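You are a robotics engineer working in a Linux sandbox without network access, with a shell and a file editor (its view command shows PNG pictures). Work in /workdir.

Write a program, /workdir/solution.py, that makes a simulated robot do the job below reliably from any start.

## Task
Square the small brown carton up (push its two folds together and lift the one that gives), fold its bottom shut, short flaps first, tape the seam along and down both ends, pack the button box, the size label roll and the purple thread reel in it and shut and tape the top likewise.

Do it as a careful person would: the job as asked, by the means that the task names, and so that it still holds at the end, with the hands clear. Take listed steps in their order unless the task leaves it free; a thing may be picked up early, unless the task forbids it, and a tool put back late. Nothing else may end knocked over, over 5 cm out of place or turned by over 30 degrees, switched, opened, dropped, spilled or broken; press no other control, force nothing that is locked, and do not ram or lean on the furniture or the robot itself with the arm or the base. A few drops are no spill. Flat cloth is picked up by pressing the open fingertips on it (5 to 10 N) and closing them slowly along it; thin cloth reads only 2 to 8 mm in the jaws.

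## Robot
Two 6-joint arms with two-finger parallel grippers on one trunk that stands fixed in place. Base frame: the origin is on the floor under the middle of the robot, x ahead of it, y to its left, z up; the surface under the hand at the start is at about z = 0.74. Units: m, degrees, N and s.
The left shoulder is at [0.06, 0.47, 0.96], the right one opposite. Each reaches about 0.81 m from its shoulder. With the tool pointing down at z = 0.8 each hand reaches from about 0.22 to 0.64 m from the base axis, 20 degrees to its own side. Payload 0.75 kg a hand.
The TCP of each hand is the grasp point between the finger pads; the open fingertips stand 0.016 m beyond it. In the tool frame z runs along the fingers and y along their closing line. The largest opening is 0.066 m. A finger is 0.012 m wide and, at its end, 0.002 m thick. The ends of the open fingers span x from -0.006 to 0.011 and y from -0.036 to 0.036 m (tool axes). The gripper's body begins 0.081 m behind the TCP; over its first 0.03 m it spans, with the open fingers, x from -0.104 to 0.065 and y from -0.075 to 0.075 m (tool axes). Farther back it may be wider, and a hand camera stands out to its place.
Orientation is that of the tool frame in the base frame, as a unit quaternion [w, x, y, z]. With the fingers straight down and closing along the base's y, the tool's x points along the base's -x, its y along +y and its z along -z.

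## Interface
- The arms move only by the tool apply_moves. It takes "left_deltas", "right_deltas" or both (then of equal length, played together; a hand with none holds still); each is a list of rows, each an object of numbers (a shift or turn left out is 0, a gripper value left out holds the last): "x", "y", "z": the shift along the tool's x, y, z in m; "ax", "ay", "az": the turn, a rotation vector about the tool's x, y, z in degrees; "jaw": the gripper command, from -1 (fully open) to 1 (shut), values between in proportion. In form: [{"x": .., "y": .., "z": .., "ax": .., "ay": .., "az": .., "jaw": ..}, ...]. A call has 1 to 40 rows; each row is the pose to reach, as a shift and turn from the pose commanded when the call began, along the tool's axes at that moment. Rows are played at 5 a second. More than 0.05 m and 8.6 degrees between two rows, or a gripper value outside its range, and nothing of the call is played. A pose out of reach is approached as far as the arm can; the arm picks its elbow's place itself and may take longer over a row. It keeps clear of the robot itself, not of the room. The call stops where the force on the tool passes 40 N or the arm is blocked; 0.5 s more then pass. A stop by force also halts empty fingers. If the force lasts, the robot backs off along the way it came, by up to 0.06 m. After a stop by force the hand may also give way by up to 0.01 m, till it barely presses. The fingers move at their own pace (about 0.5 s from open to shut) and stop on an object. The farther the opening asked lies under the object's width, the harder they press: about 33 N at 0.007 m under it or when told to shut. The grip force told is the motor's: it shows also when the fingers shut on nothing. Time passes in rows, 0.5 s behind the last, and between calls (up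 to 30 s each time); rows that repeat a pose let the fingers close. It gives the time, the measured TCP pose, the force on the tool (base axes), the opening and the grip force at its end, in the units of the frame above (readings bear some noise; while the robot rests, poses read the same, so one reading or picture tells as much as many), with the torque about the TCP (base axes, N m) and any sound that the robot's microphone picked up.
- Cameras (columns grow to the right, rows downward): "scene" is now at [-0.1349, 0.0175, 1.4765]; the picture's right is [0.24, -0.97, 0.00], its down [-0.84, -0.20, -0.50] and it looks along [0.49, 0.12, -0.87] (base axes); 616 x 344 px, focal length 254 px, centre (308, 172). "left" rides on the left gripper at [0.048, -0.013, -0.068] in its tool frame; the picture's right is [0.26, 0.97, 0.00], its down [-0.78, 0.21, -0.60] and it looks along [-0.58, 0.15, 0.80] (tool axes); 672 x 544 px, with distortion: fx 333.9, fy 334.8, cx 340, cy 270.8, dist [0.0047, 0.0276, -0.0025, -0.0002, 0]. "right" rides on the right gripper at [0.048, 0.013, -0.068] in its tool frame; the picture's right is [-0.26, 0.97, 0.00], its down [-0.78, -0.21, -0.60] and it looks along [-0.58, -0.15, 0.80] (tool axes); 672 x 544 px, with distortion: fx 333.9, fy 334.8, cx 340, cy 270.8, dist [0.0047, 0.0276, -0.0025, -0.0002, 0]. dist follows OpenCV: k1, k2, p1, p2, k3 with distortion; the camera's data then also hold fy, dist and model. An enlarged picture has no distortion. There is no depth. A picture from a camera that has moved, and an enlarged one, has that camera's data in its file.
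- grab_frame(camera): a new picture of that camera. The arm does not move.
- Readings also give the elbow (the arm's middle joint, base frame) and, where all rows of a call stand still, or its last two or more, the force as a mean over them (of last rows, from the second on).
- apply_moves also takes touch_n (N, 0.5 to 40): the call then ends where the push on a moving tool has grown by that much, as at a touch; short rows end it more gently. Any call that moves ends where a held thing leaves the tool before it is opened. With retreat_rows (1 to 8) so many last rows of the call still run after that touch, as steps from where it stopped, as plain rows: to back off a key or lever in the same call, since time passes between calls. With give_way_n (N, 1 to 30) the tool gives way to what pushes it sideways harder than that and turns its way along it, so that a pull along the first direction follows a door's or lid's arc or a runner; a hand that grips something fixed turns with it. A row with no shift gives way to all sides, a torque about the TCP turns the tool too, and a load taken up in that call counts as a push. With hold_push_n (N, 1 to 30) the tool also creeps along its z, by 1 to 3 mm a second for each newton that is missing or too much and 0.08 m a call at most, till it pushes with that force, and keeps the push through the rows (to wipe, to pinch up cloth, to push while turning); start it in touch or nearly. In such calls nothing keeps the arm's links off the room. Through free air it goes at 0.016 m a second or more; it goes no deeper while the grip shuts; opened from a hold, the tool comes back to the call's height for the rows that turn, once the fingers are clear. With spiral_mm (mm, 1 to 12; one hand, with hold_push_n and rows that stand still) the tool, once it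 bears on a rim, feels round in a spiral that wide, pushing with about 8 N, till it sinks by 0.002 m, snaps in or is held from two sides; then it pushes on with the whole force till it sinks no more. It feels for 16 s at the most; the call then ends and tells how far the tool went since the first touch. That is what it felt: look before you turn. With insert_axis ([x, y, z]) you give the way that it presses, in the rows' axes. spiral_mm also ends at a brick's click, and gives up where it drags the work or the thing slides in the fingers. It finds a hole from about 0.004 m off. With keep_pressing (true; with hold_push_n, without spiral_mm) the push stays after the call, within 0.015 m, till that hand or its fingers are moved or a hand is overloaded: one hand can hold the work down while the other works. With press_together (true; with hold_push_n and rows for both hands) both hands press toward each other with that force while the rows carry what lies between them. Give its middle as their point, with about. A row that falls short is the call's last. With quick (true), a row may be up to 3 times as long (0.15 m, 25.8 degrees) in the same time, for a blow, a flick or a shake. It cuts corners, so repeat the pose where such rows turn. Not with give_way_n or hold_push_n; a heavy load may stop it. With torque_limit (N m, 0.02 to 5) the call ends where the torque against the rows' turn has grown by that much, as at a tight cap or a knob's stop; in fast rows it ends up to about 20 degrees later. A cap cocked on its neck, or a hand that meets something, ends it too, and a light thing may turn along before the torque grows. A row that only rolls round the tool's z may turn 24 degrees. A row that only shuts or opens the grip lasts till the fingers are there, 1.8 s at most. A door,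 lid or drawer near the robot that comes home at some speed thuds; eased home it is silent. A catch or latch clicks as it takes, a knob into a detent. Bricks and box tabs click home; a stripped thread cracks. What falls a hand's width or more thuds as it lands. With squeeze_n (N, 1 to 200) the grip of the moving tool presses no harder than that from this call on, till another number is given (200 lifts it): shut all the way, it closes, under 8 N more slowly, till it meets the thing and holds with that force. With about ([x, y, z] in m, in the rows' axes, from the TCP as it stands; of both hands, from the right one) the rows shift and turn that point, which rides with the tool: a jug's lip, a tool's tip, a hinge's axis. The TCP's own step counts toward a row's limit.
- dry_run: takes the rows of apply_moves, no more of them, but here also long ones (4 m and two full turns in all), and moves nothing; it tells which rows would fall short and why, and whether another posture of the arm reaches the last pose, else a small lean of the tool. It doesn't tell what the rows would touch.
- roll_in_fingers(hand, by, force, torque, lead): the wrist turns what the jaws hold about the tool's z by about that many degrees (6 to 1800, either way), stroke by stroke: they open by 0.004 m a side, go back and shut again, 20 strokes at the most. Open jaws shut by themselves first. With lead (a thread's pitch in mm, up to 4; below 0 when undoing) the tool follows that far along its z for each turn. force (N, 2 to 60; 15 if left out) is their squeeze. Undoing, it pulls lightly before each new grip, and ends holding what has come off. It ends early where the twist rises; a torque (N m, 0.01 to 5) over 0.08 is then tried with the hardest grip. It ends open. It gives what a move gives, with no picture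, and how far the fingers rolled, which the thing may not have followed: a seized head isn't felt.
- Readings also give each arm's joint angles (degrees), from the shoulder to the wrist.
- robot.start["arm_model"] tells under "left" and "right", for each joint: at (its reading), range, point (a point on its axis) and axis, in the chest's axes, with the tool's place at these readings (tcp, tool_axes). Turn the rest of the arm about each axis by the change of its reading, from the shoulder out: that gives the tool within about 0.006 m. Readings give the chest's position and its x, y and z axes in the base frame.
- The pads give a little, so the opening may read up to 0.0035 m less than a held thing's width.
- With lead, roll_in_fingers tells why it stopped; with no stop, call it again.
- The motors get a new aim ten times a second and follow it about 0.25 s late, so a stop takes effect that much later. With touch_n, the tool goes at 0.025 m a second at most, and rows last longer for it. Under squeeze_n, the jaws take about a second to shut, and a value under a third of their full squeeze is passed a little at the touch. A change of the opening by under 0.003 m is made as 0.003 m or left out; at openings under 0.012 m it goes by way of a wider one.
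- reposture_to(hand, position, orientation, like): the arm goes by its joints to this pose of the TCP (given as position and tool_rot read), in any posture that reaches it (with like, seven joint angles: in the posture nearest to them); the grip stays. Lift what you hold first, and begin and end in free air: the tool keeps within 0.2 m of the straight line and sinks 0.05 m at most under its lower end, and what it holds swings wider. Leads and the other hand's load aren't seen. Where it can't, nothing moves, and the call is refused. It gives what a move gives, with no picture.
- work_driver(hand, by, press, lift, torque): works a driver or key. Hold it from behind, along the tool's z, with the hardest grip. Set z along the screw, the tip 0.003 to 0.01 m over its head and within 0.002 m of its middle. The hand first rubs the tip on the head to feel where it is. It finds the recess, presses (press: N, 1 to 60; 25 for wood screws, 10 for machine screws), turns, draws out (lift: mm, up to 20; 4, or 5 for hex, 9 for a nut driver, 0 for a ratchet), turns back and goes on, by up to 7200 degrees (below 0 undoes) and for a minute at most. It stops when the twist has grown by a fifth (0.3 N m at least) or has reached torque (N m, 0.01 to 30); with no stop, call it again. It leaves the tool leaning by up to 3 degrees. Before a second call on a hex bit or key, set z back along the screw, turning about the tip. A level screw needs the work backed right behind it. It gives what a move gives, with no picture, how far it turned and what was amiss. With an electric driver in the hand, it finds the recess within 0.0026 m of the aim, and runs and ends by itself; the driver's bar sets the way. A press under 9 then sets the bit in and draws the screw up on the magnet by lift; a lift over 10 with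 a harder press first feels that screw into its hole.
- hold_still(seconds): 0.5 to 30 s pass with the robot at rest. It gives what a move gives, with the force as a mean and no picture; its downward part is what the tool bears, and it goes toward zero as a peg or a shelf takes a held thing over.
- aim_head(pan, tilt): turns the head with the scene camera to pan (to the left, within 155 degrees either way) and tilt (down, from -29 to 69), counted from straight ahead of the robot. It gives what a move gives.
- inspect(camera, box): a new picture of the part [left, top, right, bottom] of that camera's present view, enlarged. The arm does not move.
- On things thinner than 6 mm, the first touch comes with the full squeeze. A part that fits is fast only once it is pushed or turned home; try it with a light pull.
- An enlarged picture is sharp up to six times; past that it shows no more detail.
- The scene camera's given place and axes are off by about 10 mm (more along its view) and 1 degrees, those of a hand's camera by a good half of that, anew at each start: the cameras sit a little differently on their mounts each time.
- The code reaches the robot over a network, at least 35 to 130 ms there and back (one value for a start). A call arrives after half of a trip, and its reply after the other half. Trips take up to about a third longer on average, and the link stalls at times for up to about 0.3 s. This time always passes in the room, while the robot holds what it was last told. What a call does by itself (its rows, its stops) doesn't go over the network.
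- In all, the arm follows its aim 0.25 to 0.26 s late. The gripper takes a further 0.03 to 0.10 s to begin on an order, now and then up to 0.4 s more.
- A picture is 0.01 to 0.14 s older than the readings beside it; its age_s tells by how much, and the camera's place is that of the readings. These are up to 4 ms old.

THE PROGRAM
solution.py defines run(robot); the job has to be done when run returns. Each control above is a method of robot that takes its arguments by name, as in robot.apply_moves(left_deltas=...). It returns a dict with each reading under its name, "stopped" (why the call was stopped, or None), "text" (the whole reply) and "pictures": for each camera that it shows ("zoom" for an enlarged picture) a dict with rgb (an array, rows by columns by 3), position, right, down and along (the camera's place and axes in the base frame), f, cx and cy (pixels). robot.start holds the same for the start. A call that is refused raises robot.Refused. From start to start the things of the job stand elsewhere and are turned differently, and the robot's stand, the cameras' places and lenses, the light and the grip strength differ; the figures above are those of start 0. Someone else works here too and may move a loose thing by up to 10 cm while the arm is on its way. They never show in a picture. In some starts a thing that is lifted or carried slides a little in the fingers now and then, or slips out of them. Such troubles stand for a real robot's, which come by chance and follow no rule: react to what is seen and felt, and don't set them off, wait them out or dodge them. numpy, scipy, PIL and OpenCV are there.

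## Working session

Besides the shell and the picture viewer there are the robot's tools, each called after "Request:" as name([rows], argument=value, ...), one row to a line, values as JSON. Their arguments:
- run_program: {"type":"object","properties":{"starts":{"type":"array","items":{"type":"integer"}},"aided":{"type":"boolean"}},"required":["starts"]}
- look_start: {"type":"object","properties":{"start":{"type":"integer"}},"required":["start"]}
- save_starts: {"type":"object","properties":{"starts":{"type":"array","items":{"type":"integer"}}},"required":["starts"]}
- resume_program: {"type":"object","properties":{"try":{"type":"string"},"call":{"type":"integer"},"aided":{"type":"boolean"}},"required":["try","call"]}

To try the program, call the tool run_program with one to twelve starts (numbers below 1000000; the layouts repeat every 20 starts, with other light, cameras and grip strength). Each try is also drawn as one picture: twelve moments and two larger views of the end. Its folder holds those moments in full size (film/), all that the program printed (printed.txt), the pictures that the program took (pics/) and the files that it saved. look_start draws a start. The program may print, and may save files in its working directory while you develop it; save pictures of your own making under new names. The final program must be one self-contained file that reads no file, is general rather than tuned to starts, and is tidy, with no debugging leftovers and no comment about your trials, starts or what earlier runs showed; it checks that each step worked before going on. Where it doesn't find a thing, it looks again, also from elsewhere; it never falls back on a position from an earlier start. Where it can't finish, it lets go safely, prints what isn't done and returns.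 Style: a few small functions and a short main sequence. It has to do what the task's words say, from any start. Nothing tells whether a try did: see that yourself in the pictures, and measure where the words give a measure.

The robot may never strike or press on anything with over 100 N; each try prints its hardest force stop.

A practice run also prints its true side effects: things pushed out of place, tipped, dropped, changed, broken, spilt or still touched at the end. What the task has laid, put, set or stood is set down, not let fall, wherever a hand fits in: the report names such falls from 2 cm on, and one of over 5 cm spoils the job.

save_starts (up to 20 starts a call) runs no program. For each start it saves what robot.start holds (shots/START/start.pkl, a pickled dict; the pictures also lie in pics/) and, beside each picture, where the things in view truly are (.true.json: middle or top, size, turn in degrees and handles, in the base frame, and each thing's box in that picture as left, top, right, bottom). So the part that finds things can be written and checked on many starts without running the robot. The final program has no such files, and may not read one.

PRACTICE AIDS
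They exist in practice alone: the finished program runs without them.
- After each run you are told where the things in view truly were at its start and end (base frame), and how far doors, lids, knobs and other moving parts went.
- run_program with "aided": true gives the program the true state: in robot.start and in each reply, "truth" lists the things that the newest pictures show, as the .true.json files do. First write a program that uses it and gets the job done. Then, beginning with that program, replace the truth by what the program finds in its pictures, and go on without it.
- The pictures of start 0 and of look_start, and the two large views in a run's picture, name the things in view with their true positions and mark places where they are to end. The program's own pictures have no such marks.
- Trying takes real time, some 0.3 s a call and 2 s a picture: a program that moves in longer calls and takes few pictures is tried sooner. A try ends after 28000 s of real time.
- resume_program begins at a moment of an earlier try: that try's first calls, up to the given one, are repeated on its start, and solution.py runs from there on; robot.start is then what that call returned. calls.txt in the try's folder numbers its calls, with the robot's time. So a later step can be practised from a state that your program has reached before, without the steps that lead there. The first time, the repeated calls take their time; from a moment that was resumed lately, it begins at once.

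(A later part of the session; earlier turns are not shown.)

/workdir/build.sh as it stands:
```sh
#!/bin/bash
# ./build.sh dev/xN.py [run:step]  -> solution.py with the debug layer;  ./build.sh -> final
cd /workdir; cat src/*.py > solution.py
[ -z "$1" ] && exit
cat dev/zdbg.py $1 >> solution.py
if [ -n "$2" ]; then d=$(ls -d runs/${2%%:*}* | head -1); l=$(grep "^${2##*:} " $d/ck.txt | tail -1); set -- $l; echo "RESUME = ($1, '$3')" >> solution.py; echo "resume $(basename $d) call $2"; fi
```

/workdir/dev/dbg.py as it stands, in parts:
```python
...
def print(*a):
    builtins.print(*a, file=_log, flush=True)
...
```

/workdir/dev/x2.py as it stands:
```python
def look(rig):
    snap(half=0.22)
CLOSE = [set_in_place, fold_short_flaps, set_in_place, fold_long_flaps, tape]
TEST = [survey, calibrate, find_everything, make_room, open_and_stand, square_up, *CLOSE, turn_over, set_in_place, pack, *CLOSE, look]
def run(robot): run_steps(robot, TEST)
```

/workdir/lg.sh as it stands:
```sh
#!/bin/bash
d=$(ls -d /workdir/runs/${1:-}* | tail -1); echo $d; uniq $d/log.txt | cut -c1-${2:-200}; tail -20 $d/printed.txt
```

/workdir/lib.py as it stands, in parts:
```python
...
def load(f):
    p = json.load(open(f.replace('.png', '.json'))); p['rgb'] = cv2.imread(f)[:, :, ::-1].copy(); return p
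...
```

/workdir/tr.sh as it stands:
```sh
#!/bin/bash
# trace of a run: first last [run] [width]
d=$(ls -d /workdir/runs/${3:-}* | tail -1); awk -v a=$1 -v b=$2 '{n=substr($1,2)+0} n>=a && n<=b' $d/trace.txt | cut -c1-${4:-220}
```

Request:
run_program(starts=[0,3,12,17], aided=true)

```text
start 0: the program ran to its end; ended at 568 s after 202 calls; force stops 0; side effects: parcel gun is still touched; picture: runs/077_start0/film.png
truly, at the start (base frame, m): small brown carton middle [0.434, -0.113, 0.742], turned -102.0 degrees; button box middle [0.364, 0.104, 0.756], turned 82.0 degrees; small brown carton inside top [0.392, -0.104, 0.808], turned -102.0 degrees; size label roll middle [0.465, 0.052, 0.755], turned 161.0 degrees; purple thread reel middle [0.444, 0.179, 0.769], turned -99.0 degrees; small brown carton back bottom flap middle [0.326, -0.223, 0.75], turned to 0.0 degrees (shut 90.0, open 0.0); small brown carton back wall middle [0.406, -0.24, 0.75], turned to 178.0 degrees (shut 90.0, open 0.0); small brown carton back top flap middle [0.485, -0.258, 0.75], turned to 0.0 degrees (shut 90.0, open 0.0); small brown carton front bottom flap middle [0.354, -0.096, 0.742], turned to 0.0 degrees (shut 90.0, open 0.0); small brown carton left bottom flap middle [0.364, -0.067, 0.748], turned to 0.0 degrees (shut 90.0, open 0.0); small brown carton left wall middle [0.44, -0.084, 0.748], turned to 2.0 degrees (shut 90.0, open 0.0); small brown carton front top flap middle [0.513, -0.131, 0.742], turned to 0.0 degrees (shut 90.0, open 0.0); small brown carton left top flap middle [0.516, -0.101, 0.748], turned to 0.0 degrees (shut 90.0, open 0.0); green thumb knob middle [0.399, 0.26, 0.757], turned -90.0 degrees; blue thumb knob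 middle [0.451, 0.26, 0.757], turned -90.0 degrees; red tape gun middle [0.489, -0.436, 0.769], turned -6.0 degrees
truly, at the end (base frame, m): small brown carton middle [0.427, -0.055, 0.854], turned 151.0 degrees; button box middle [0.364, 0.104, 0.756], turned 82.0 degrees; small brown carton inside top [0.394, -0.113, 0.896], turned 151.0 degrees; size label roll middle [0.466, 0.063, 0.755], turned 160.0 degrees; purple thread reel middle [0.444, 0.179, 0.769], turned -99.0 degrees; red tape gun middle [0.447, -0.33, 1.013], turned 30.0 degrees; small brown carton back bottom flap middle [0.368, -0.147, 0.925], turned to 47.6 degrees (shut 90.0, open 0.0); small brown carton left bottom flap middle [0.448, -0.142, 0.899], turned to 88.5 degrees (shut 90.0, open 0.0); small brown carton left wall middle [0.476, -0.159, 0.854], turned to 87.3 degrees (shut 90.0, open 0.0); small brown carton back wall middle [0.356, -0.168, 0.854], turned to 92.7 degrees (shut 90.0, open 0.0); small brown carton front bottom flap middle [0.414, -0.078, 0.922], turned to 53.1 degrees (shut 90.0, open 0.0); small brown carton right bottom flap middle [0.336, -0.081, 0.899], turned to 88.4 degrees (shut 90.0, open 0.0); small brown carton left top flap middle [0.476, -0.159, 0.777], turned to 0.0 degrees (shut 90.0, open 0.0); small brown carton back top flap middle [0.357, -0.168, 0.773], turned to 1.0 degrees (shut 90.0, open 0.0); small brown carton right wall middle [0.308, -0.064, 0.854], turned to 87.3 degrees (shut 90.0, open 0.0); tension spring middle [0.399, 0.31, 0.757], turned -90.0 degrees
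truly, parts that move: small brown carton back bottom flap turns from 90 (shut) to 0 (open) degrees: 0 at the start, -1.2 to 90.4 on the way, 47.6 at the end; small brown carton back wall turns from 90 (shut) to 0 (open) degrees: 178 at the start, 46.8 to 178 on the way, 92.7 at the end; small brown carton back top flap turns from 90 (shut) to 0 (open) degrees: 0 at the start, -2.8 to 3.9 on the way, 1 at the end; small brown carton front bottom flap turns from 90 (shut) to 0 (open) degrees: 0 at the start, -1.5 to 90.4 on the way, 53.1 at the end; small brown carton left bottom flap turns from 90 (shut) to 0 (open) degrees: 0 at the start, -1.2 to 144.7 on the way, 88.5 at the end; small brown carton left wall turns from 90 (shut) to 0 (open) degrees: 2 at the start, 2 to 133.2 on the way, 87.3 at the end; small brown carton front top flap turns from 90 (shut) to 0 (open) degrees: 0 at the start, 0 to 4.7 on the way, 1.7 at the end; small brown carton left top flap turns from 90 (shut) to 0 (open) degrees: 0 at the start, 0 to 0 on the way, 0 at the end

start 3: the program ran to its end; ended at 563 s after 203 calls; force stops 0; side effects: parcel gun is still touched; picture: runs/077_start3/film.png
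truly, at the start (base frame, m): small brown carton middle [0.347, -0.129, 0.742], turned -100.0 degrees; button box middle [0.437, 0.13, 0.756], turned 27.0 degrees; small brown carton inside top [0.306, -0.122, 0.808], turned -100.0 degrees; size label roll middle [0.311, 0.056, 0.755], turned 44.0 degrees; purple thread reel middle [0.454, 0.02, 0.769], turned 68.0 degrees; green thumb knob middle [0.349, 0.21, 0.757], turned -90.0 degrees; small brown carton back wall middle [0.326, -0.257, 0.75], turned to 178.0 degrees (shut 90.0, open 0.0); small brown carton left wall middle [0.352, -0.1, 0.748], turned to 2.0 degrees (shut 90.0, open 0.0); small brown carton back top flap middle [0.406, -0.271, 0.75], turned to 0.0 degrees (shut 90.0, open 0.0); small brown carton front top flap middle [0.428, -0.143, 0.742], turned to 0.0 degrees (shut 90.0, open 0.0); small brown carton left top flap middle [0.429, -0.112, 0.748], turned to 0.0 degrees (shut 90.0, open 0.0); blue thumb knob middle [0.401, 0.21, 0.757], turned -90.0 degrees; yellow thumb knob middle [0.453, 0.21, 0.757], turned -90.0 degrees; small brown carton left bottom flap middle [0.276, -0.087, 0.748], turned to 0.0 degrees (shut 90.0, open 0.0); small brown carton back bottom flap middle [0.246, -0.244, 0.75], turned to 0.0 degrees (shut 90.0, open 0.0); small brown carton front bottom flap middle [0.267, -0.116, 0.742], turned to 0.0 degrees (shut 90.0, open 0.0)
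truly, at the end (base frame, m): small brown carton middle [0.315, -0.202, 0.854], turned -28.0 degrees; button box middle [0.437, 0.13, 0.756], turned 27.0 degrees; small brown carton inside top [0.346, -0.144, 0.896], turned -28.0 degrees; size label roll middle [0.311, 0.056, 0.755], turned 44.0 degrees; purple thread reel middle [0.454, 0.02, 0.769], turned 68.0 degrees; red tape gun middle [0.41, -0.361, 1.012], turned 37.0 degrees; small brown carton front bottom flap middle [0.326, -0.183, 0.926], turned to 42.8 degrees (shut 90.0, open 0.0); small brown carton right bottom flap middle [0.406, -0.174, 0.899], turned to 88.6 degrees (shut 90.0, open 0.0); small brown carton right wall middle [0.435, -0.191, 0.854], turned to 87.1 degrees (shut 90.0, open 0.0); small brown carton back bottom flap middle [0.371, -0.111, 0.922], turned to 53.1 degrees (shut 90.0, open 0.0); small brown carton left bottom flap middle [0.292, -0.116, 0.899], turned to 88.3 degrees (shut 90.0, open 0.0); small brown carton right top flap middle [0.435, -0.191, 0.777], turned to -1.1 degrees (shut 90.0, open 0.0); small brown carton front top flap middle [0.315, -0.202, 0.773], turned to 0.9 degrees (shut 90.0, open 0.0); small brown carton back wall middle [0.383, -0.088, 0.854], turned to 92.9 degrees (shut 90.0, open 0.0); tension spring middle [0.349, 0.26, 0.757], turned -90.0 degrees; small brown carton left wall middle [0.264, -0.099, 0.854], turned to 87.1 degrees (shut 90.0, open 0.0)
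truly, parts that move: small brown carton back wall turns from 90 (shut) to 0 (open) degrees: 178 at the start, 48 to 178 on the way, 92.9 at the end; small brown carton left wall turns from 90 (shut) to 0 (open) degrees: 2 at the start, 2 to 132.1 on the way, 87.1 at the end; small brown carton back top flap turns from 90 (shut) to 0 (open) degrees: 0 at the start, -0.1 to 5.4 on the way, 1.8 at the end; small brown carton front top flap turns from 90 (shut) to 0 (open) degrees: 0 at the start, -2.3 to 3.1 on the way, 0.9 at the end; small brown carton left top flap turns from 90 (shut) to 0 (open) degrees: 0 at the start, 0 to 0 on the way, 0 at the end; small brown carton left bottom flap turns from 90 (shut) to 0 (open) degrees: 0 at the start, 0 to 146.5 on the way, 88.3 at the end; small brown carton back bottom flap turns from 90 (shut) to 0 (open) degrees: 0 at the start, -1.4 to 90.4 on the way, 53.1 at the end; small brown carton front bottom flap turns from 90 (shut) to 0 (open) degrees: 0 at the start, -0.7 to 90.4 on the way, 42.8 at the end

start 12: the program ran to its end; ended at 659 s after 239 calls; force stops 0; side effects: parcel gun is still touched; picture: runs/077_start12/film.png
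truly, at the start (base frame, m): small brown carton middle [0.387, -0.248, 0.742], turned -98.0 degrees; button box middle [0.328, 0.02, 0.756], turned -165.0 degrees; small brown carton inside top [0.346, -0.243, 0.808], turned -98.0 degrees; size label roll middle [0.367, -0.063, 0.755], turned 95.0 degrees; purple thread reel middle [0.52, -0.057, 0.769], turned -29.0 degrees; small brown carton back wall middle [0.369, -0.377, 0.75], turned to 178.0 degrees (shut 90.0, open 0.0); small brown carton back bottom flap middle [0.289, -0.366, 0.75], turned to 0.0 degrees (shut 90.0, open 0.0); small brown carton back top flap middle [0.45, -0.388, 0.75], turned to 0.0 degrees (shut 90.0, open 0.0); green thumb knob middle [0.399, 0.11, 0.757], turned -90.0 degrees; small brown carton left bottom flap middle [0.315, -0.208, 0.748], turned to 0.0 degrees (shut 90.0, open 0.0); blue thumb knob middle [0.451, 0.11, 0.757], turned -90.0 degrees; small brown carton front bottom flap middle [0.307, -0.237, 0.742], turned to 0.0 degrees (shut 90.0, open 0.0); tension spring middle [0.399, 0.16, 0.757], turned -90.0 degrees; small brown carton left wall middle [0.391, -0.219, 0.748], turned to 2.0 degrees (shut 90.0, open 0.0); red tape gun middle [0.462, -0.558, 0.769], turned 5.0 degrees; small brown carton front top flap middle [0.468, -0.26, 0.742], turned to 0.0 degrees (shut 90.0, open 0.0)
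truly, at the end (base frame, m): small brown carton middle [0.433, -0.08, 0.854], turned 146.0 degrees; button box middle [0.328, 0.02, 0.756], turned -165.0 degrees; small brown carton inside top [0.396, -0.135, 0.896], turned 146.0 degrees; size label roll middle [0.461, 0.004, 0.755], turned 108.0 degrees; purple thread reel middle [0.521, -0.051, 0.769], turned -29.0 degrees; red tape gun middle [0.437, -0.35, 1.009], turned 38.0 degrees; small brown carton back bottom flap middle [0.368, -0.167, 0.924], turned to 48.3 degrees (shut 90.0, open 0.0); small brown carton left bottom flap middle [0.448, -0.168, 0.899], turned to 88.5 degrees (shut 90.0, open 0.0); small brown carton left wall middle [0.475, -0.187, 0.854], turned to 87.4 degrees (shut 90.0, open 0.0); small brown carton back wall middle [0.355, -0.188, 0.854], turned to 92.6 degrees (shut 90.0, open 0.0); small brown carton front bottom flap middle [0.419, -0.102, 0.922], turned to 53.1 degrees (shut 90.0, open 0.0); small brown carton right bottom flap middle [0.34, -0.1, 0.899], turned to 88.9 degrees (shut 90.0, open 0.0); small brown carton left top flap middle [0.475, -0.187, 0.777], turned to 0.0 degrees (shut 90.0, open 0.0); small brown carton back top flap middle [0.355, -0.187, 0.773], turned to 0.9 degrees (shut 90.0, open 0.0); small brown carton right wall middle [0.313, -0.08, 0.854], turned to 87.4 degrees (shut 90.0, open 0.0); carton leaflet middle [0.682, -0.23, 0.873], turned -86.0 degrees
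truly, parts that move: small brown carton back wall turns from 90 (shut) to 0 (open) degrees: 178 at the start, 47.2 to 178 on the way, 92.6 at the end; small brown carton back bottom flap turns from 90 (shut) to 0 (open) degrees: 0 at the start, -1.1 to 90.4 on the way, 48.3 at the end; small brown carton back top flap turns from 90 (shut) to 0 (open) degrees: 0 at the start, -3.4 to 4.4 on the way, 0.9 at the end; small brown carton left bottom flap turns from 90 (shut) to 0 (open) degrees: 0 at the start, -1.1 to 142.6 on the way, 88.5 at the end; small brown carton front bottom flap turns from 90 (shut) to 0 (open) degrees: 0 at the start, -1.4 to 90.4 on the way, 53.1 at the end; small brown carton left wall turns from 90 (shut) to 0 (open) degrees: 2 at the start, 2 to 132.8 on the way, 87.4 at the end; small brown carton front top flap turns from 90 (shut) to 0 (open) degrees: 0 at the start, -0.6 to 6.7 on the way, 1.7 at the end; small brown carton left top flap turns from 90 (shut) to 0 (open) degrees: 0 at the start, 0 to 0 on the way, 0 at the end

start 17: the program ran to its end; ended at 185 s after 106 calls; force stops 0; side effects: none; picture: runs/077_start17/film.png
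truly, at the start (base frame, m): small brown carton middle [0.471, -0.098, 0.742], turned -100.0 degrees; button box middle [0.361, 0.068, 0.756], turned -80.0 degrees; small brown carton inside top [0.429, -0.091, 0.808], turned -100.0 degrees; size label roll middle [0.539, 0.069, 0.755], turned 62.0 degrees; purple thread reel middle [0.444, 0.061, 0.769], turned 21.0 degrees; green thumb knob middle [0.399, 0.21, 0.757], turned -90.0 degrees; blue thumb knob middle [0.451, 0.21, 0.757], turned -90.0 degrees; small brown carton left bottom flap middle [0.4, -0.055, 0.748], turned to 0.0 degrees (shut 90.0, open 0.0); tension spring middle [0.399, 0.26, 0.757], turned -90.0 degrees; small brown carton back bottom flap middle [0.368, -0.212, 0.75], turned to 0.0 degrees (shut 90.0, open 0.0); small brown carton front bottom flap middle [0.391, -0.084, 0.742], turned to 0.0 degrees (shut 90.0, open 0.0); yellow thumb knob middle [0.503, 0.21, 0.757], turned -90.0 degrees; tension spring middle [0.451, 0.26, 0.757], turned -90.0 degrees; small brown carton back wall middle [0.448, -0.226, 0.75], turned to 178.0 degrees (shut 90.0, open 0.0); spring peg board middle [0.477, 0.235, 0.747], turned -90.0 degrees; small brown carton left wall middle [0.476, -0.069, 0.748], turned to 2.0 degrees (shut 90.0, open 0.0)
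truly, at the end (base frame, m): small brown carton middle [0.477, -0.106, 0.742], turned -97.0 degrees; button box middle [0.361, 0.068, 0.756], turned -80.0 degrees; small brown carton inside top [0.435, -0.101, 0.808], turned -97.0 degrees; size label roll middle [0.539, 0.069, 0.755], turned 62.0 degrees; purple thread reel middle [0.444, 0.061, 0.769], turned 21.0 degrees; tension spring middle [0.399, 0.26, 0.757], turned -90.0 degrees; eyelet bar middle [0.412, 0.44, 0.75], turned -88.0 degrees; green thumb knob middle [0.399, 0.21, 0.757], turned -90.0 degrees; tension spring middle [0.451, 0.26, 0.757], turned -90.0 degrees; blue thumb knob middle [0.451, 0.21, 0.757], turned -90.0 degrees; tension spring middle [0.503, 0.26, 0.757], turned -90.0 degrees; spring peg board middle [0.477, 0.235, 0.747], turned -90.0 degrees; yellow t-shirt middle [0.486, -0.707, 0.763], its own corners (two of the hem, then the upper outer ends) [[0.397, -0.727, 0.742], [0.467, -0.786, 0.755], [0.542, -0.795, 0.751], [0.451, -0.606, 0.741]], the middle of its top edge [0.593, -0.74, 0.754], 24% lying open; yellow thumb knob middle [0.503, 0.21, 0.757], turned -90.0 degrees; red tape gun middle [0.533, -0.494, 0.769], turned 9.0 degrees; tension spring middle [0.555, 0.26, 0.757], turned -90.0 degrees
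truly, parts that move: small brown carton left bottom flap turns from 90 (shut) to 0 (open) degrees: 0 at the start, 0 to 0 on the way, 0 at the end; small brown carton back bottom flap turns from 90 (shut) to 0 (open) degrees: 0 at the start, 0 to 0 on the way, 0 at the end; small brown carton front bottom flap turns from 90 (shut) to 0 (open) degrees: 0 at the start, 0 to 0.1 on the way, 0.1 at the end; small brown carton back wall turns from 90 (shut) to 0 (open) degrees: 178 at the start, 178 to 178 on the way, 178 at the end; small brown carton left wall turns from 90 (shut) to 0 (open) degrees: 2 at the start, 2 to 2 on the way, 2 at the end; small brown carton right bottom flap turns from 90 (shut) to 0 (open) degrees: -0 at the start, -0 to -0 on the way, -0 at the end; small brown carton back top flap turns from 90 (shut) to 0 (open) degrees: 0 at the start, 0 to 0 on the way, 0 at the end; small brown carton left top flap turns from 90 (shut) to 0 (open) degrees: 0 at the start, 0 to 0 on the way, 0 at the end
```

```bash
cd /workdir; for r in 077_start0 077_start3 077_start12 077_start17; do ./lg.sh $r 170 | grep -v "^     true\|    the " | tail -32; done
```

```text
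    box #106 (395 -135) yaw -128.9 angle 97.5 flaps [0. 0.] err (-6 0) -1.9 true angle 95.2
== 6 set_in_place #106 t=245
    box #107 (395 -135) yaw -129.1 angle 97.7 flaps [0. 0.] err (-7 0) -2.1 true angle 95.2
    box #119 (393 -124) yaw -213.1 angle 85.1 flaps [0. 0.] err (-7 0) -0.1 true angle 88.2
== 7 fold_short_flaps #119 t=278
    box #120 (394 -123) yaw -32.8 angle 85.0 flaps [0. 0.] err (-6 1) 0.2 true angle 88.2
  #135 STOP stopped in row 7 (right hand): the held thing left the tool; the commanded pose is now the measured one
    box #143 (388 -112) yaw -29.6 angle 85.0 flaps [0. 0.] err (-5 0) 0.4 true angle 87.0
== 8 set_in_place #159 t=425
    box #160 (390 -119) yaw -28.9 angle 84.0 flaps [0. 0.] err (-5 1) 0.1 true angle 87.0
== 9 fold_long_flaps #160 t=425
    box #161 (392 -118) yaw -29.4 angle 85.0 flaps [-1.  1.] err (-3 1) -0.4 true angle 87.0
    box #173 (390 -118) yaw -29.3 angle 85.0 flaps [51.  2.] err (-2 1) -0.3 true angle 87.0
    box #187 (388 -111) yaw -28.2 angle 85.2 flaps [45. 60.] err (-4 0) 0.8 true angle 87.3
== 10 tape #187 t=530
Traceback (most recent call last):
  File "solution.py", line 1509, in run_steps
    step(rig); tr()
    ~~~~^^^^^
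  File "solution.py", line 1260, in tape
    take_gun(rig)
    ~~~~~~~~^^^^^
  File "solution.py", line 1161, in take_gun
    rig.grip = see_grip(rig)
               ~~~~~~~~^^^^^
  File "solution.py", line 1517, in g
    r = f(*a, **k); after(r, *a, **k); return r
  File "solution.py", line 1143, in see_grip
    return grip(best) if abs(slid) < 0.02 and -24 < turned < 6 else None
                ^^^^
NameError: name 'best' is not defined

    box #93 (384 -212) yaw -86.9 angle 9.2 flaps [0. 0.] err (4 -2) 1.1 true angle 12.3
    box #112 (371 -157) yaw -120.8 angle 96.6 flaps [0. 0.] err (7 -1) -0.8 true angle 94.5
== 6 set_in_place #112 t=247
    box #113 (371 -157) yaw -120.7 angle 96.7 flaps [0. 0.] err (7 -1) -0.7 true angle 94.5
    box #124 (348 -152) yaw -32.7 angle 87.1 flaps [0. 0.] err (7 -2) 1.3 true angle 87.9
== 7 fold_short_flaps #124 t=276
    box #125 (347 -152) yaw -32.6 angle 88.1 flaps [0. 0.] err (7 -2) 1.4 true angle 87.9
    box #144 (357 -149) yaw -29.3 angle 109.2 flaps [0. 0.] err (22 -11) 1.7 true angle 87.0
== 8 set_in_place #160 t=415
    box #161 (355 -154) yaw -28.5 angle 81.0 flaps [0. 0.] err (4 0) 0.5 true angle 87.0
== 9 fold_long_flaps #161 t=415
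    box #162 (356 -153) yaw -28.8 angle 80.5 flaps [-1.  1.] err (5 1) 0.2 true angle 87.0
    box #173 (356 -155) yaw -28.1 angle 81.1 flaps [48.  1.] err (7 0) -0.1 true angle 87.0
    box #187 (352 -146) yaw -26.5 angle 84.9 flaps [42. 53.] err (3 -1) 1.5 true angle 87.1
== 10 tape #187 t=520
Traceback (most recent call last):
  File "solution.py", line 1509, in run_steps
    step(rig); tr()
    ~~~~^^^^^
  File "solution.py", line 1260, in tape
    take_gun(rig)
    ~~~~~~~~^^^^^
  File "solution.py", line 1161, in take_gun
    rig.grip = see_grip(rig)
               ~~~~~~~~^^^^^
  File "solution.py", line 1517, in g
    r = f(*a, **k); after(r, *a, **k); return r
  File "solution.py", line 1143, in see_grip
    return grip(best) if abs(slid) < 0.02 and -24 < turned < 6 else None
                ^^^^
NameError: name 'best' is not defined

== 6 set_in_place #124 t=291
    box #125 (419 -189) yaw -125.1 angle 95.3 flaps [0. 0.] err (12 1) 0.9 true angle 95.1
    box #137 (410 -138) yaw -211.4 angle 85.9 flaps [0. 0.] err (11 3) 0.6 true angle 88.3
== 7 fold_short_flaps #137 t=325
    box #138 (411 -138) yaw -31.2 angle 87.1 flaps [0. 0.] err (11 3) 0.8 true angle 88.3
    box #156 (409 -131) yaw -25.9 angle 85.8 flaps [0. 0.] err (11 1) 0.1 true angle 87.0
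  #176 STOP stopped in row 5 (right hand): the held thing left the tool; the commanded pose is now the measured one
== 8 set_in_place #183 t=477
    box #184 (413 -137) yaw -24.4 angle 82.6 flaps [0. 0.] err (10 4) 0.6 true angle 87.0
    box #197 (403 -134) yaw -32.5 angle 82.7 flaps [0. 0.] err (9 5) 0.5 true angle 87.0
== 9 fold_long_flaps #197 t=510
    box #198 (404 -134) yaw -32.8 angle 84.3 flaps [-0.  1.] err (10 5) 0.2 true angle 87.0
    box #210 (406 -135) yaw -32.6 angle 86.1 flaps [48.  1.] err (13 4) 0.4 true angle 87.0
    box #224 (405 -131) yaw -32.4 angle 85.7 flaps [46. 55.] err (11 3) 1.6 true angle 87.4
== 10 tape #224 t=614
Traceback (most recent call last):
  File "solution.py", line 1509, in run_steps
    step(rig); tr()
    ~~~~^^^^^
  File "solution.py", line 1260, in tape
    take_gun(rig)
    ~~~~~~~~^^^^^
  File "solution.py", line 1161, in take_gun
    rig.grip = see_grip(rig)
               ~~~~~~~~^^^^^
  File "solution.py", line 1517, in g
    r = f(*a, **k); after(r, *a, **k); return r
  File "solution.py", line 1143, in see_grip
    return grip(best) if abs(slid) < 0.02 and -24 < turned < 6 else None
                ^^^^
NameError: name 'best' is not defined

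/workdir/runs/077_start17
== 0 survey #0 t=0
== 1 calibrate #7 t=10
    cal 7 6 (2 -3 -8) [-0.9  0.8  0.9] L [-0.7 -0.  -0.5 -0.2  2.   0. ] R [ 0.3 -0.2  0.2 -1.  -1.4  0. ]
== 2 find_everything #25 t=41
== 3 make_room #32 t=43
    flat (473 -97) yaw -99.7 err (2 1) 0.3
== 4 open_and_stand #33 t=43
    flat (474 -96) yaw -99.6 err (3 2) 0.4
    flat (475 -97) yaw -98.9 err (3 2) 0.1
    flat (477 -97) yaw -97.8 err (3 3) 0.2
    flat (477 -101) yaw -97.6 err (3 2) 0.4
    flat (480 -101) yaw -97.1 err (4 2) -0.1
Traceback (most recent call last):
  File "solution.py", line 1509, in run_steps
    step(rig); tr()
    ~~~~^^^^^
  File "solution.py", line 927, in open_and_stand
    drag_into_reach(rig)
    ~~~~~~~~~~~~~~~^^^^^
  File "solution.py", line 860, in drag_into_reach
    raise Failed('the carton could not be brought into reach')
<run_path>.Failed: the carton could not be brought into reach
```

```bash
cd /workdir && sed -i 's/return grip(best) if abs/return grip((slid, turned)) if abs/' src/e_shut.py && cat > names.py <<'E'
"""undefined / unused global names of solution.py"""
import symtable, builtins, ast, sys
src = open('solution.py').read(); top = symtable.symtable(src, 's', 'exec')
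defined = {s.get_name() for s in top.get_symbols() if s.is_assigned() or s.is_imported()}
used = set()
def walk(t):
    for s in t.get_symbols():
        if s.is_referenced() and (s.is_global() or t is top):
            used.add(s.get_name())
            if s.get_name() not in defined and not hasattr(builtins, s.get_name()) and s.get_name() != 'RESUME': print('UNDEFINED', s.get_name(), 'in', t.get_name())
        if t is not top and t.get_type() == 'function' and s.is_local() and s.is_assigned() and not s.is_referenced() and s.get_name() != '_' and len(sys.argv) > 1 \
           and not any(s.get_name() in [x.get_name() for x in c.get_symbols()] for c in t.get_children()): print('unused local', s.get_name(), t.get_name())
    for c in t.get_children(): walk(c)
walk(top)
if len(sys.argv) > 1: print('unused', sorted(defined - used))
E
python3 - <<'E'
s=open('/workdir/build.sh').read()
s=s.replace('[ -z "$1" ] && exit','[ -z "$1" ] && { python3 names.py all; exit; }').replace('>> solution.py\nif','>> solution.py; python3 names.py\nif')
open('/workdir/build.sh','w').write(s)
E
./build.sh dev/x2.py; ./tr.sh 34 50 077_start17 170; grep -c . runs/077_start0/trace.txt; grep "drag" runs/077_start0/trace.txt | head -14 | cut -c1-170
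```

```text
#34 t43 look357<see_flat780
#35 t50 travel326<drag_into852 |R (474 -195 841) e(-2 -2 -7) F(-9 -6 1) w66
#36 t51 travel326<drag_into852 |R (460 -158 813) e(-3 -3 -7) F(-9 -8 2) w66
#37 t52 drag_into853<open_and_927 |R (459 -159 758) e(-4 -3 -7) F(0 1 3) w66
#38 t53 settle314<drag_into854 |R (462 -156 762) e(-1 -1 -3) F(-10 -7 3) w66
#39 t54 settle314<drag_into854 |R (464 -155 765) e(0 1 0) F(-9 -7 3) w66
#40 t56 feel232<drag_into855 |R (465 -154 755) e(2 1 20) F(-1 -1 1) w65 || (472 -98 742) y-100 t0 z(740 743)  STOP touch
#41 t58 feel232<drag_into855 |R (467 -153 755) e(1 1 30) F(0 0 -1) w66 || (473 -97 742) y-100 t0 z(740 743)  STOP touch
#42 t60 drag_into856<open_and_927 |R (464 -152 755) e(1 6 13) F(5 6 6) w65 || (473 -97 742) y-99 t0 z(740 743) 
#43 t62 drag_into857<open_and_927 |R (463 -152 756) e(2 11 13) F(7 8 2) w65 || (473 -97 742) y-99 t0 z(740 744) 
#44 t64 drag_into858<open_and_927 |R (461 -163 783) e(-1 1 1) F(1 1 -6) w66 || (472 -99 742) y-99 t0 z(740 743) 
#45 t65 park331<drag_into859 |R (460 -164 924) e(-1 -1 1) F(0 2 -4) w66
#46 t71 travel326<park332 |R (267 -539 1060) e(-3 1 0) F(6 -2 4) w66
#47 t72 park336<drag_into859
#48 t72 look357<see_flat780
#49 t78 travel326<drag_into852 |R (474 -197 841) e(-4 -3 -7) F(-10 -7 0) w66
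#50 t79 travel326<drag_into852 |R (462 -159 812) e(-4 -3 -8) F(-9 -7 1) w66
202
#36 t53 travel326<drag_into852 |R (435 -240 856) e(-1 -4 -9) F(-8 -6 0) w66
#37 t55 travel326<drag_into852 |R (410 -175 812) e(-3 -4 -8) F(-7 -6 1) w66
#38 t56 drag_into853<open_and_927 |R (410 -176 758) e(-4 -4 -7) F(0 0 2) w66
#39 t57 settle314<drag_into854 |R (411 -174 763) e(-2 -3 -2) F(-6 -6 2) w66
#40 t58 settle314<drag_into854 |R (414 -172 766) e(1 0 1) F(-6 -8 2) w66
#41 t60 feel232<drag_into855 |R (417 -169 754) e(3 3 19) F(2 2 1) w66 || (435 -112 742) y-102 t0 z(740 743)  STOP touch
#42 t62 feel232<drag_into855 |R (419 -167 754) e(2 2 30) F(1 1 2) w66 || (437 -111 742) y-103 t0 z(740 743)  STOP touch
#43 t65 drag_into856<open_and_927 |R (426 -132 754) e(11 -6 12) F(-7 -11 14) w66 || (434 -75 742) y-92 t0 z(740 744) 
#44 t66 drag_into857<open_and_927 |R (415 -123 754) e(12 -3 13) F(10 5 4) w66 || (423 -65 742) y-92 t0 z(740 744) 
#45 t69 drag_into858<open_and_927 |R (403 -119 782) e(-1 1 0) F(1 0 -6) w66 || (420 -64 742) y-92 t0 z(740 743) 
#46 t70 park331<drag_into859 |R (402 -119 922) e(-1 1 0) F(0 0 -5) w66
#49 t79 park336<drag_into859
```

```bash
cd /workdir && sed -n 60,140p fake2.py | cut -c1-330
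```

```text
def travel(self, *a, **k):
    self.robot.travelling = True; _tr(self, *a, **k); self.robot.travelling = False
Rig.travel = travel; Robot.travelling = False
Arm.FRICTION = Arm.FRICTION * 0; Arm.DROOP = Arm.DROOP * 0
n_seen = [0]
def _feel(self, depth=0):
    self.shift(-0.0145 * Z); return self.p[2]
Arm.feel = _feel
def fake_flat(rig):
    f = rig.carton; n_seen[0] += 1
    if n_seen[0] > 2: rig.carton = flat_place(rig, f)
    return rig.carton
S.snap = lambda *a, **k: None; S.see_grip = lambda rig: (rig.right.move(*gun_pose(rig.carton, GUN_GRIP, 0.12, 0.87 - rig.carton.rim, 85, across=-0.17)), (GUN_GRIP[0], rot(Y, -float(os.environ.get('TURN', 12))) @ GUN_GRIP[1]))[1]; S.see_lifted = lambda rig, flat: replace(flat, opening=42, tilt=0)
S.see_flat = fake_flat; S.see_box = lambda rig, **k: rig.carton; S.locate = lambda *a, **k: None; S.fit_flat = lambda view, guess, **k: replace(guess, opening=42, tilt=0)
_v = {}
Rig.look = lambda self, *a: _v.setdefault(0, None) or _v.__setitem__(0, View(self.scene, self.camera_error, self.colour_gain)) or _v[0]
S.find_thing = lambda *a: True; S.roll_ = S.roll; S.roll = lambda *a, **k: (S.roll_(*a, **k), 'rip')[1]
def fake_places(rig, thing, keep_clear):
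    kx, ky = rig.robot.k; rad = 0.62 * thing.size[0]
    places = [replace(thing, middle=middle, yaw=60) for middle in cuboid(np.arange(0.29, 0.6, 0.015), np.arange(-0.05, 0.22, 0.015), (TABLE,))]
    return [q for q in places if q.gap(keep_clear) > 0.012 and max(0.25, kx - 0.17) + 0.055 < q.middle[0] < rig.back - rad and q.middle[1] < ky - 0.06 - rad and all(o.gap(q.middle[None]) > rad for o in rig.goods if o is not thing)]
def fp(rig, thing, keep):
    P = fake_places(rig, thing, keep)
    if 'room' in rig.robot.step:
        d = np.array([thing.gap(k[None]) for k in keep]); MOVES.append('[%s %s gap %d n%d]' % (thing.name[4], 'pin' if d.argmin() < len(HAND_HULL) else 'spot' if d.argmin() < len(HAND_HULL) + 72 else 'flat', 1000 * d.min(), len(P)))
    return P
S.free_places = fp
_pu = S.pick_up; MOVES = []
def pick(rig, arm, thing, yaw, pitch):
    MOVES.append('%s:%s%s(%d,%d)y%d p%d e%d' % (rig.robot.step[-4:], arm.name[0], thing.name[4], *(1000 * thing.middle[:2]), wrap(yaw), pitch, ease(rig, arm, thing, yaw, pitch))); return _pu(rig, arm, thing, yaw, pitch)
S.pick_up = pick
if hasattr(S, 'fake_patch'): S.fake_patch(S)
ALL = {}
for n in [int(k) for k in sys.argv[2].split(',')] if len(sys.argv) > 2 else range(20):
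    r = Robot(n); rig = r.rig = S.G[0] = Rig(r); rig.n = 0; r.cmd = {a.name: a.sent for a in (rig.left, rig.right)}; n_seen[0] = 0
    f = [np.array(eval(x + ',')) / 1000 for x in LAY[n].split('|')]; T = truth_of(n)
    rig.carton = Flat(at_height(f[0], TABLE) - 0.095 * heading(1000 * f[0][2]), 1000 * f[0][2]); rig.back = max(f[4][0] + 0.17, rig.carton.fold[0] + 0.112); pass
    rig.goods = [button_box(), reel(), label_roll()]; rig.gun = tape_gun(); g = T.get('red tape gun', {'handles': [[f[4][0] - 0.005, f[0][1] - 0.335]], 'yaw': (n * 7) % 25 - 8})
    for t, p, nm in zip(rig.goods, (f[1], f[3], f[2]), ('button box', 'purple thread reel', 'size label roll')): t.middle, t.yaw = at_height(p, TABLE), T.get(nm, {}).get('yaw', 0)
    rig.gun.middle, rig.gun.yaw = at_height(g['handles'][0], TABLE), g['yaw']
    r.k = f[4][0], T.get('green thumb knob', {'centre': [0, 0.11 + 0.05 * round((f[0][1] + 0.215) / 0.05)]})['centre'][1]; MOVES.clear()
    r.leaf = [rig.gun.middle[1] + 0.14]; r.step = 'park'; r.held = 0; rig.park(rig.left, rig.right)
    for k, step in enumerate(S.TEST):
        if step.__name__ in ('survey', 'calibrate', 'find_everything'): continue
        r.step = '%d%s' % (k, step.__name__); r.held = 0.02 if 'gun' in r.step or 'tape' in r.step else 0.047 if 'pack' in r.step or 'room' in r.step else 0.005
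        try: step(rig)
        except Failed as e: r.note('FAILED ' + str(e), 0)
    if os.environ.get('MOVES'): print(n, r.k[1], ' '.join(MOVES))
    for (st, w), v in r.issues.items(): ALL.setdefault((st, w.split('@')[0]), []).append((v, n, w.split('@')[-1]))
print('t=%d' % r.t)
for (st, w), L in sorted(ALL.items(), key=lambda x: int(''.join(c for c in x[0][0] if c.isdigit()) or 0)):
    if w.endswith('reach'): L = [x for x in L if x[2][0] != 'P']
    if L: print('%-20s %-14s %4.0f lay %d @%s | lays %s lines %s' % (st, w, *min(L), ','.join(map(str, sorted({x[1] for x in L}))), ','.join(sorted({x[2] for x in L}))))
```

```bash
cd /workdir && for r in 077_start0 077_start3 077_start12; do grep "flat\|opened\|cal " runs/$r/log.txt | uniq | cut -c1-150; grep "the " runs/$r/log.txt | grep err | cut -c1-60 | tr '\n' ';'; echo; done; python3 - <<'E'
import json,glob
for n in range(20):
    T={}
    for f in glob.glob('/workdir/shots/%d/pics/*.true.json'%n): T.update({t['name']:t for t in json.load(open(f))['things']})
    print(n,[(k[:8],T[k]['centre'][:2],T[k]['yaw']) for k in ('carton leaflet','red tape gun') if k in T])
E
```

```text
    cal 7 5 (-2 -4 -19) [-0.   0.9 -0.1] L [ 1.1 -0.2  0.7 -3.7  0.1  0. ] R [-0.9 -0.4  0.6  1.2  1.5  0. ]
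    flat (428 -113) yaw -103.2 err (-6 0) -1.2
    flat (427 -113) yaw -103.2 err (-7 0) -1.2
    flat (414 -64) yaw -92.8 err (-6 0) -0.8
    opened 51 tilt 2 (437 -78 742) y-92 t0 z(740 744) lw=52 rbof=6
    flat (431 -76) yaw -94.6 err (-6 2) -2.6
    opened 19 tilt -0 (434 -65 742) y-94 t0 z(740 744) lw=19
    flat (430 -66) yaw -94.3 err (-4 -1) -0.3
    the tape gun (389 -444) -6 err (-6 0);    the button box (361 105) 81 err (-3 1);    the thread reel (442 180) 36 err (-2 1);    the label roll (462 53) 79 err (-3 1);    the tape gun (390 -444) -6 err (-5 0);
    cal 7 7 (4 5 0) [ 0.2 -0.5  0.5] L [-0.1 -0.1  0.  -0.8  0.1  0. ] R [-0.9  0.1  0.3  0.8 -1.1  0. ]
    flat (351 -130) yaw -100.0 err (4 -1) 0.0
    flat (350 -130) yaw -99.6 err (3 -1) 0.4
    flat (430 -137) yaw -90.4 err (4 -1) -0.4
    opened 54 tilt 4 (440 -145 742) y-90 t0 z(740 744) lw=50 rbof=6
    flat (439 -148) yaw -90.4 err (-1 -3) -0.4
    opened 16 tilt -1 (439 -135 742) y-91 t0 z(740 744) lw=18
    flat (447 -136) yaw -89.9 err (8 -1) 1.1
    the tape gun (379 -515) 11 err (7 -1);    the button box (441 128) 26 err (4 -2);    the thread reel (457 18) 2 err (3 -2);    the label roll (316 55) 77 err (5 -1);    the tape gun (379 -514) 11 err (7 0);
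    cal 7 7 (20 8 -6) [-0.4 -0.   0.5] L [ 1.   0.1 -0.2 -5.  -1.8  0. ] R [ 0.6  0.1 -0.  -1.6 -2.7  0. ]
    flat (396 -246) yaw -98.0 err (9 2) -0.0
    flat (396 -245) yaw -98.1 err (9 3) -0.1
    flat (418 -166) yaw -91.3 err (9 3) -0.3
    opened 52 tilt -0 (422 -180 743) y-92 t0 z(741 745) lw=52 rbof=5
    flat (435 -178) yaw -91.3 err (13 2) 0.7
    opened 17 tilt 0 (422 -171 742) y-93 t0 z(740 744) lw=19
    flat (435 -168) yaw -93.0 err (13 3) -0.0
    the tape gun (383 -581) 5 err (12 2);    the button box (339 24) 15 err (11 4);    the thread reel (531 -53) -12 err (11 4);    the label roll (378 -59) 27 err (11 4);    the label roll (473 8) 80 err (12 4);    the tape gun (383 -581) 5 err (12 2);
0 [('red tape', [0.489, -0.436], -6.0)]
1 [('carton l', [0.61, -0.165], -89.0)]
2 [('carton l', [0.641, -0.063], -90.0)]
3 []
4 []
5 [('carton l', [0.636, -0.16], -90.0)]
6 []
7 []
8 []
9 []
10 []
11 []
12 [('red tape', [0.462, -0.558], 5.0)]
13 []
14 []
15 []
16 []
17 []
18 [('red tape', [0.456, -0.43], 15.0)]
19 []
```

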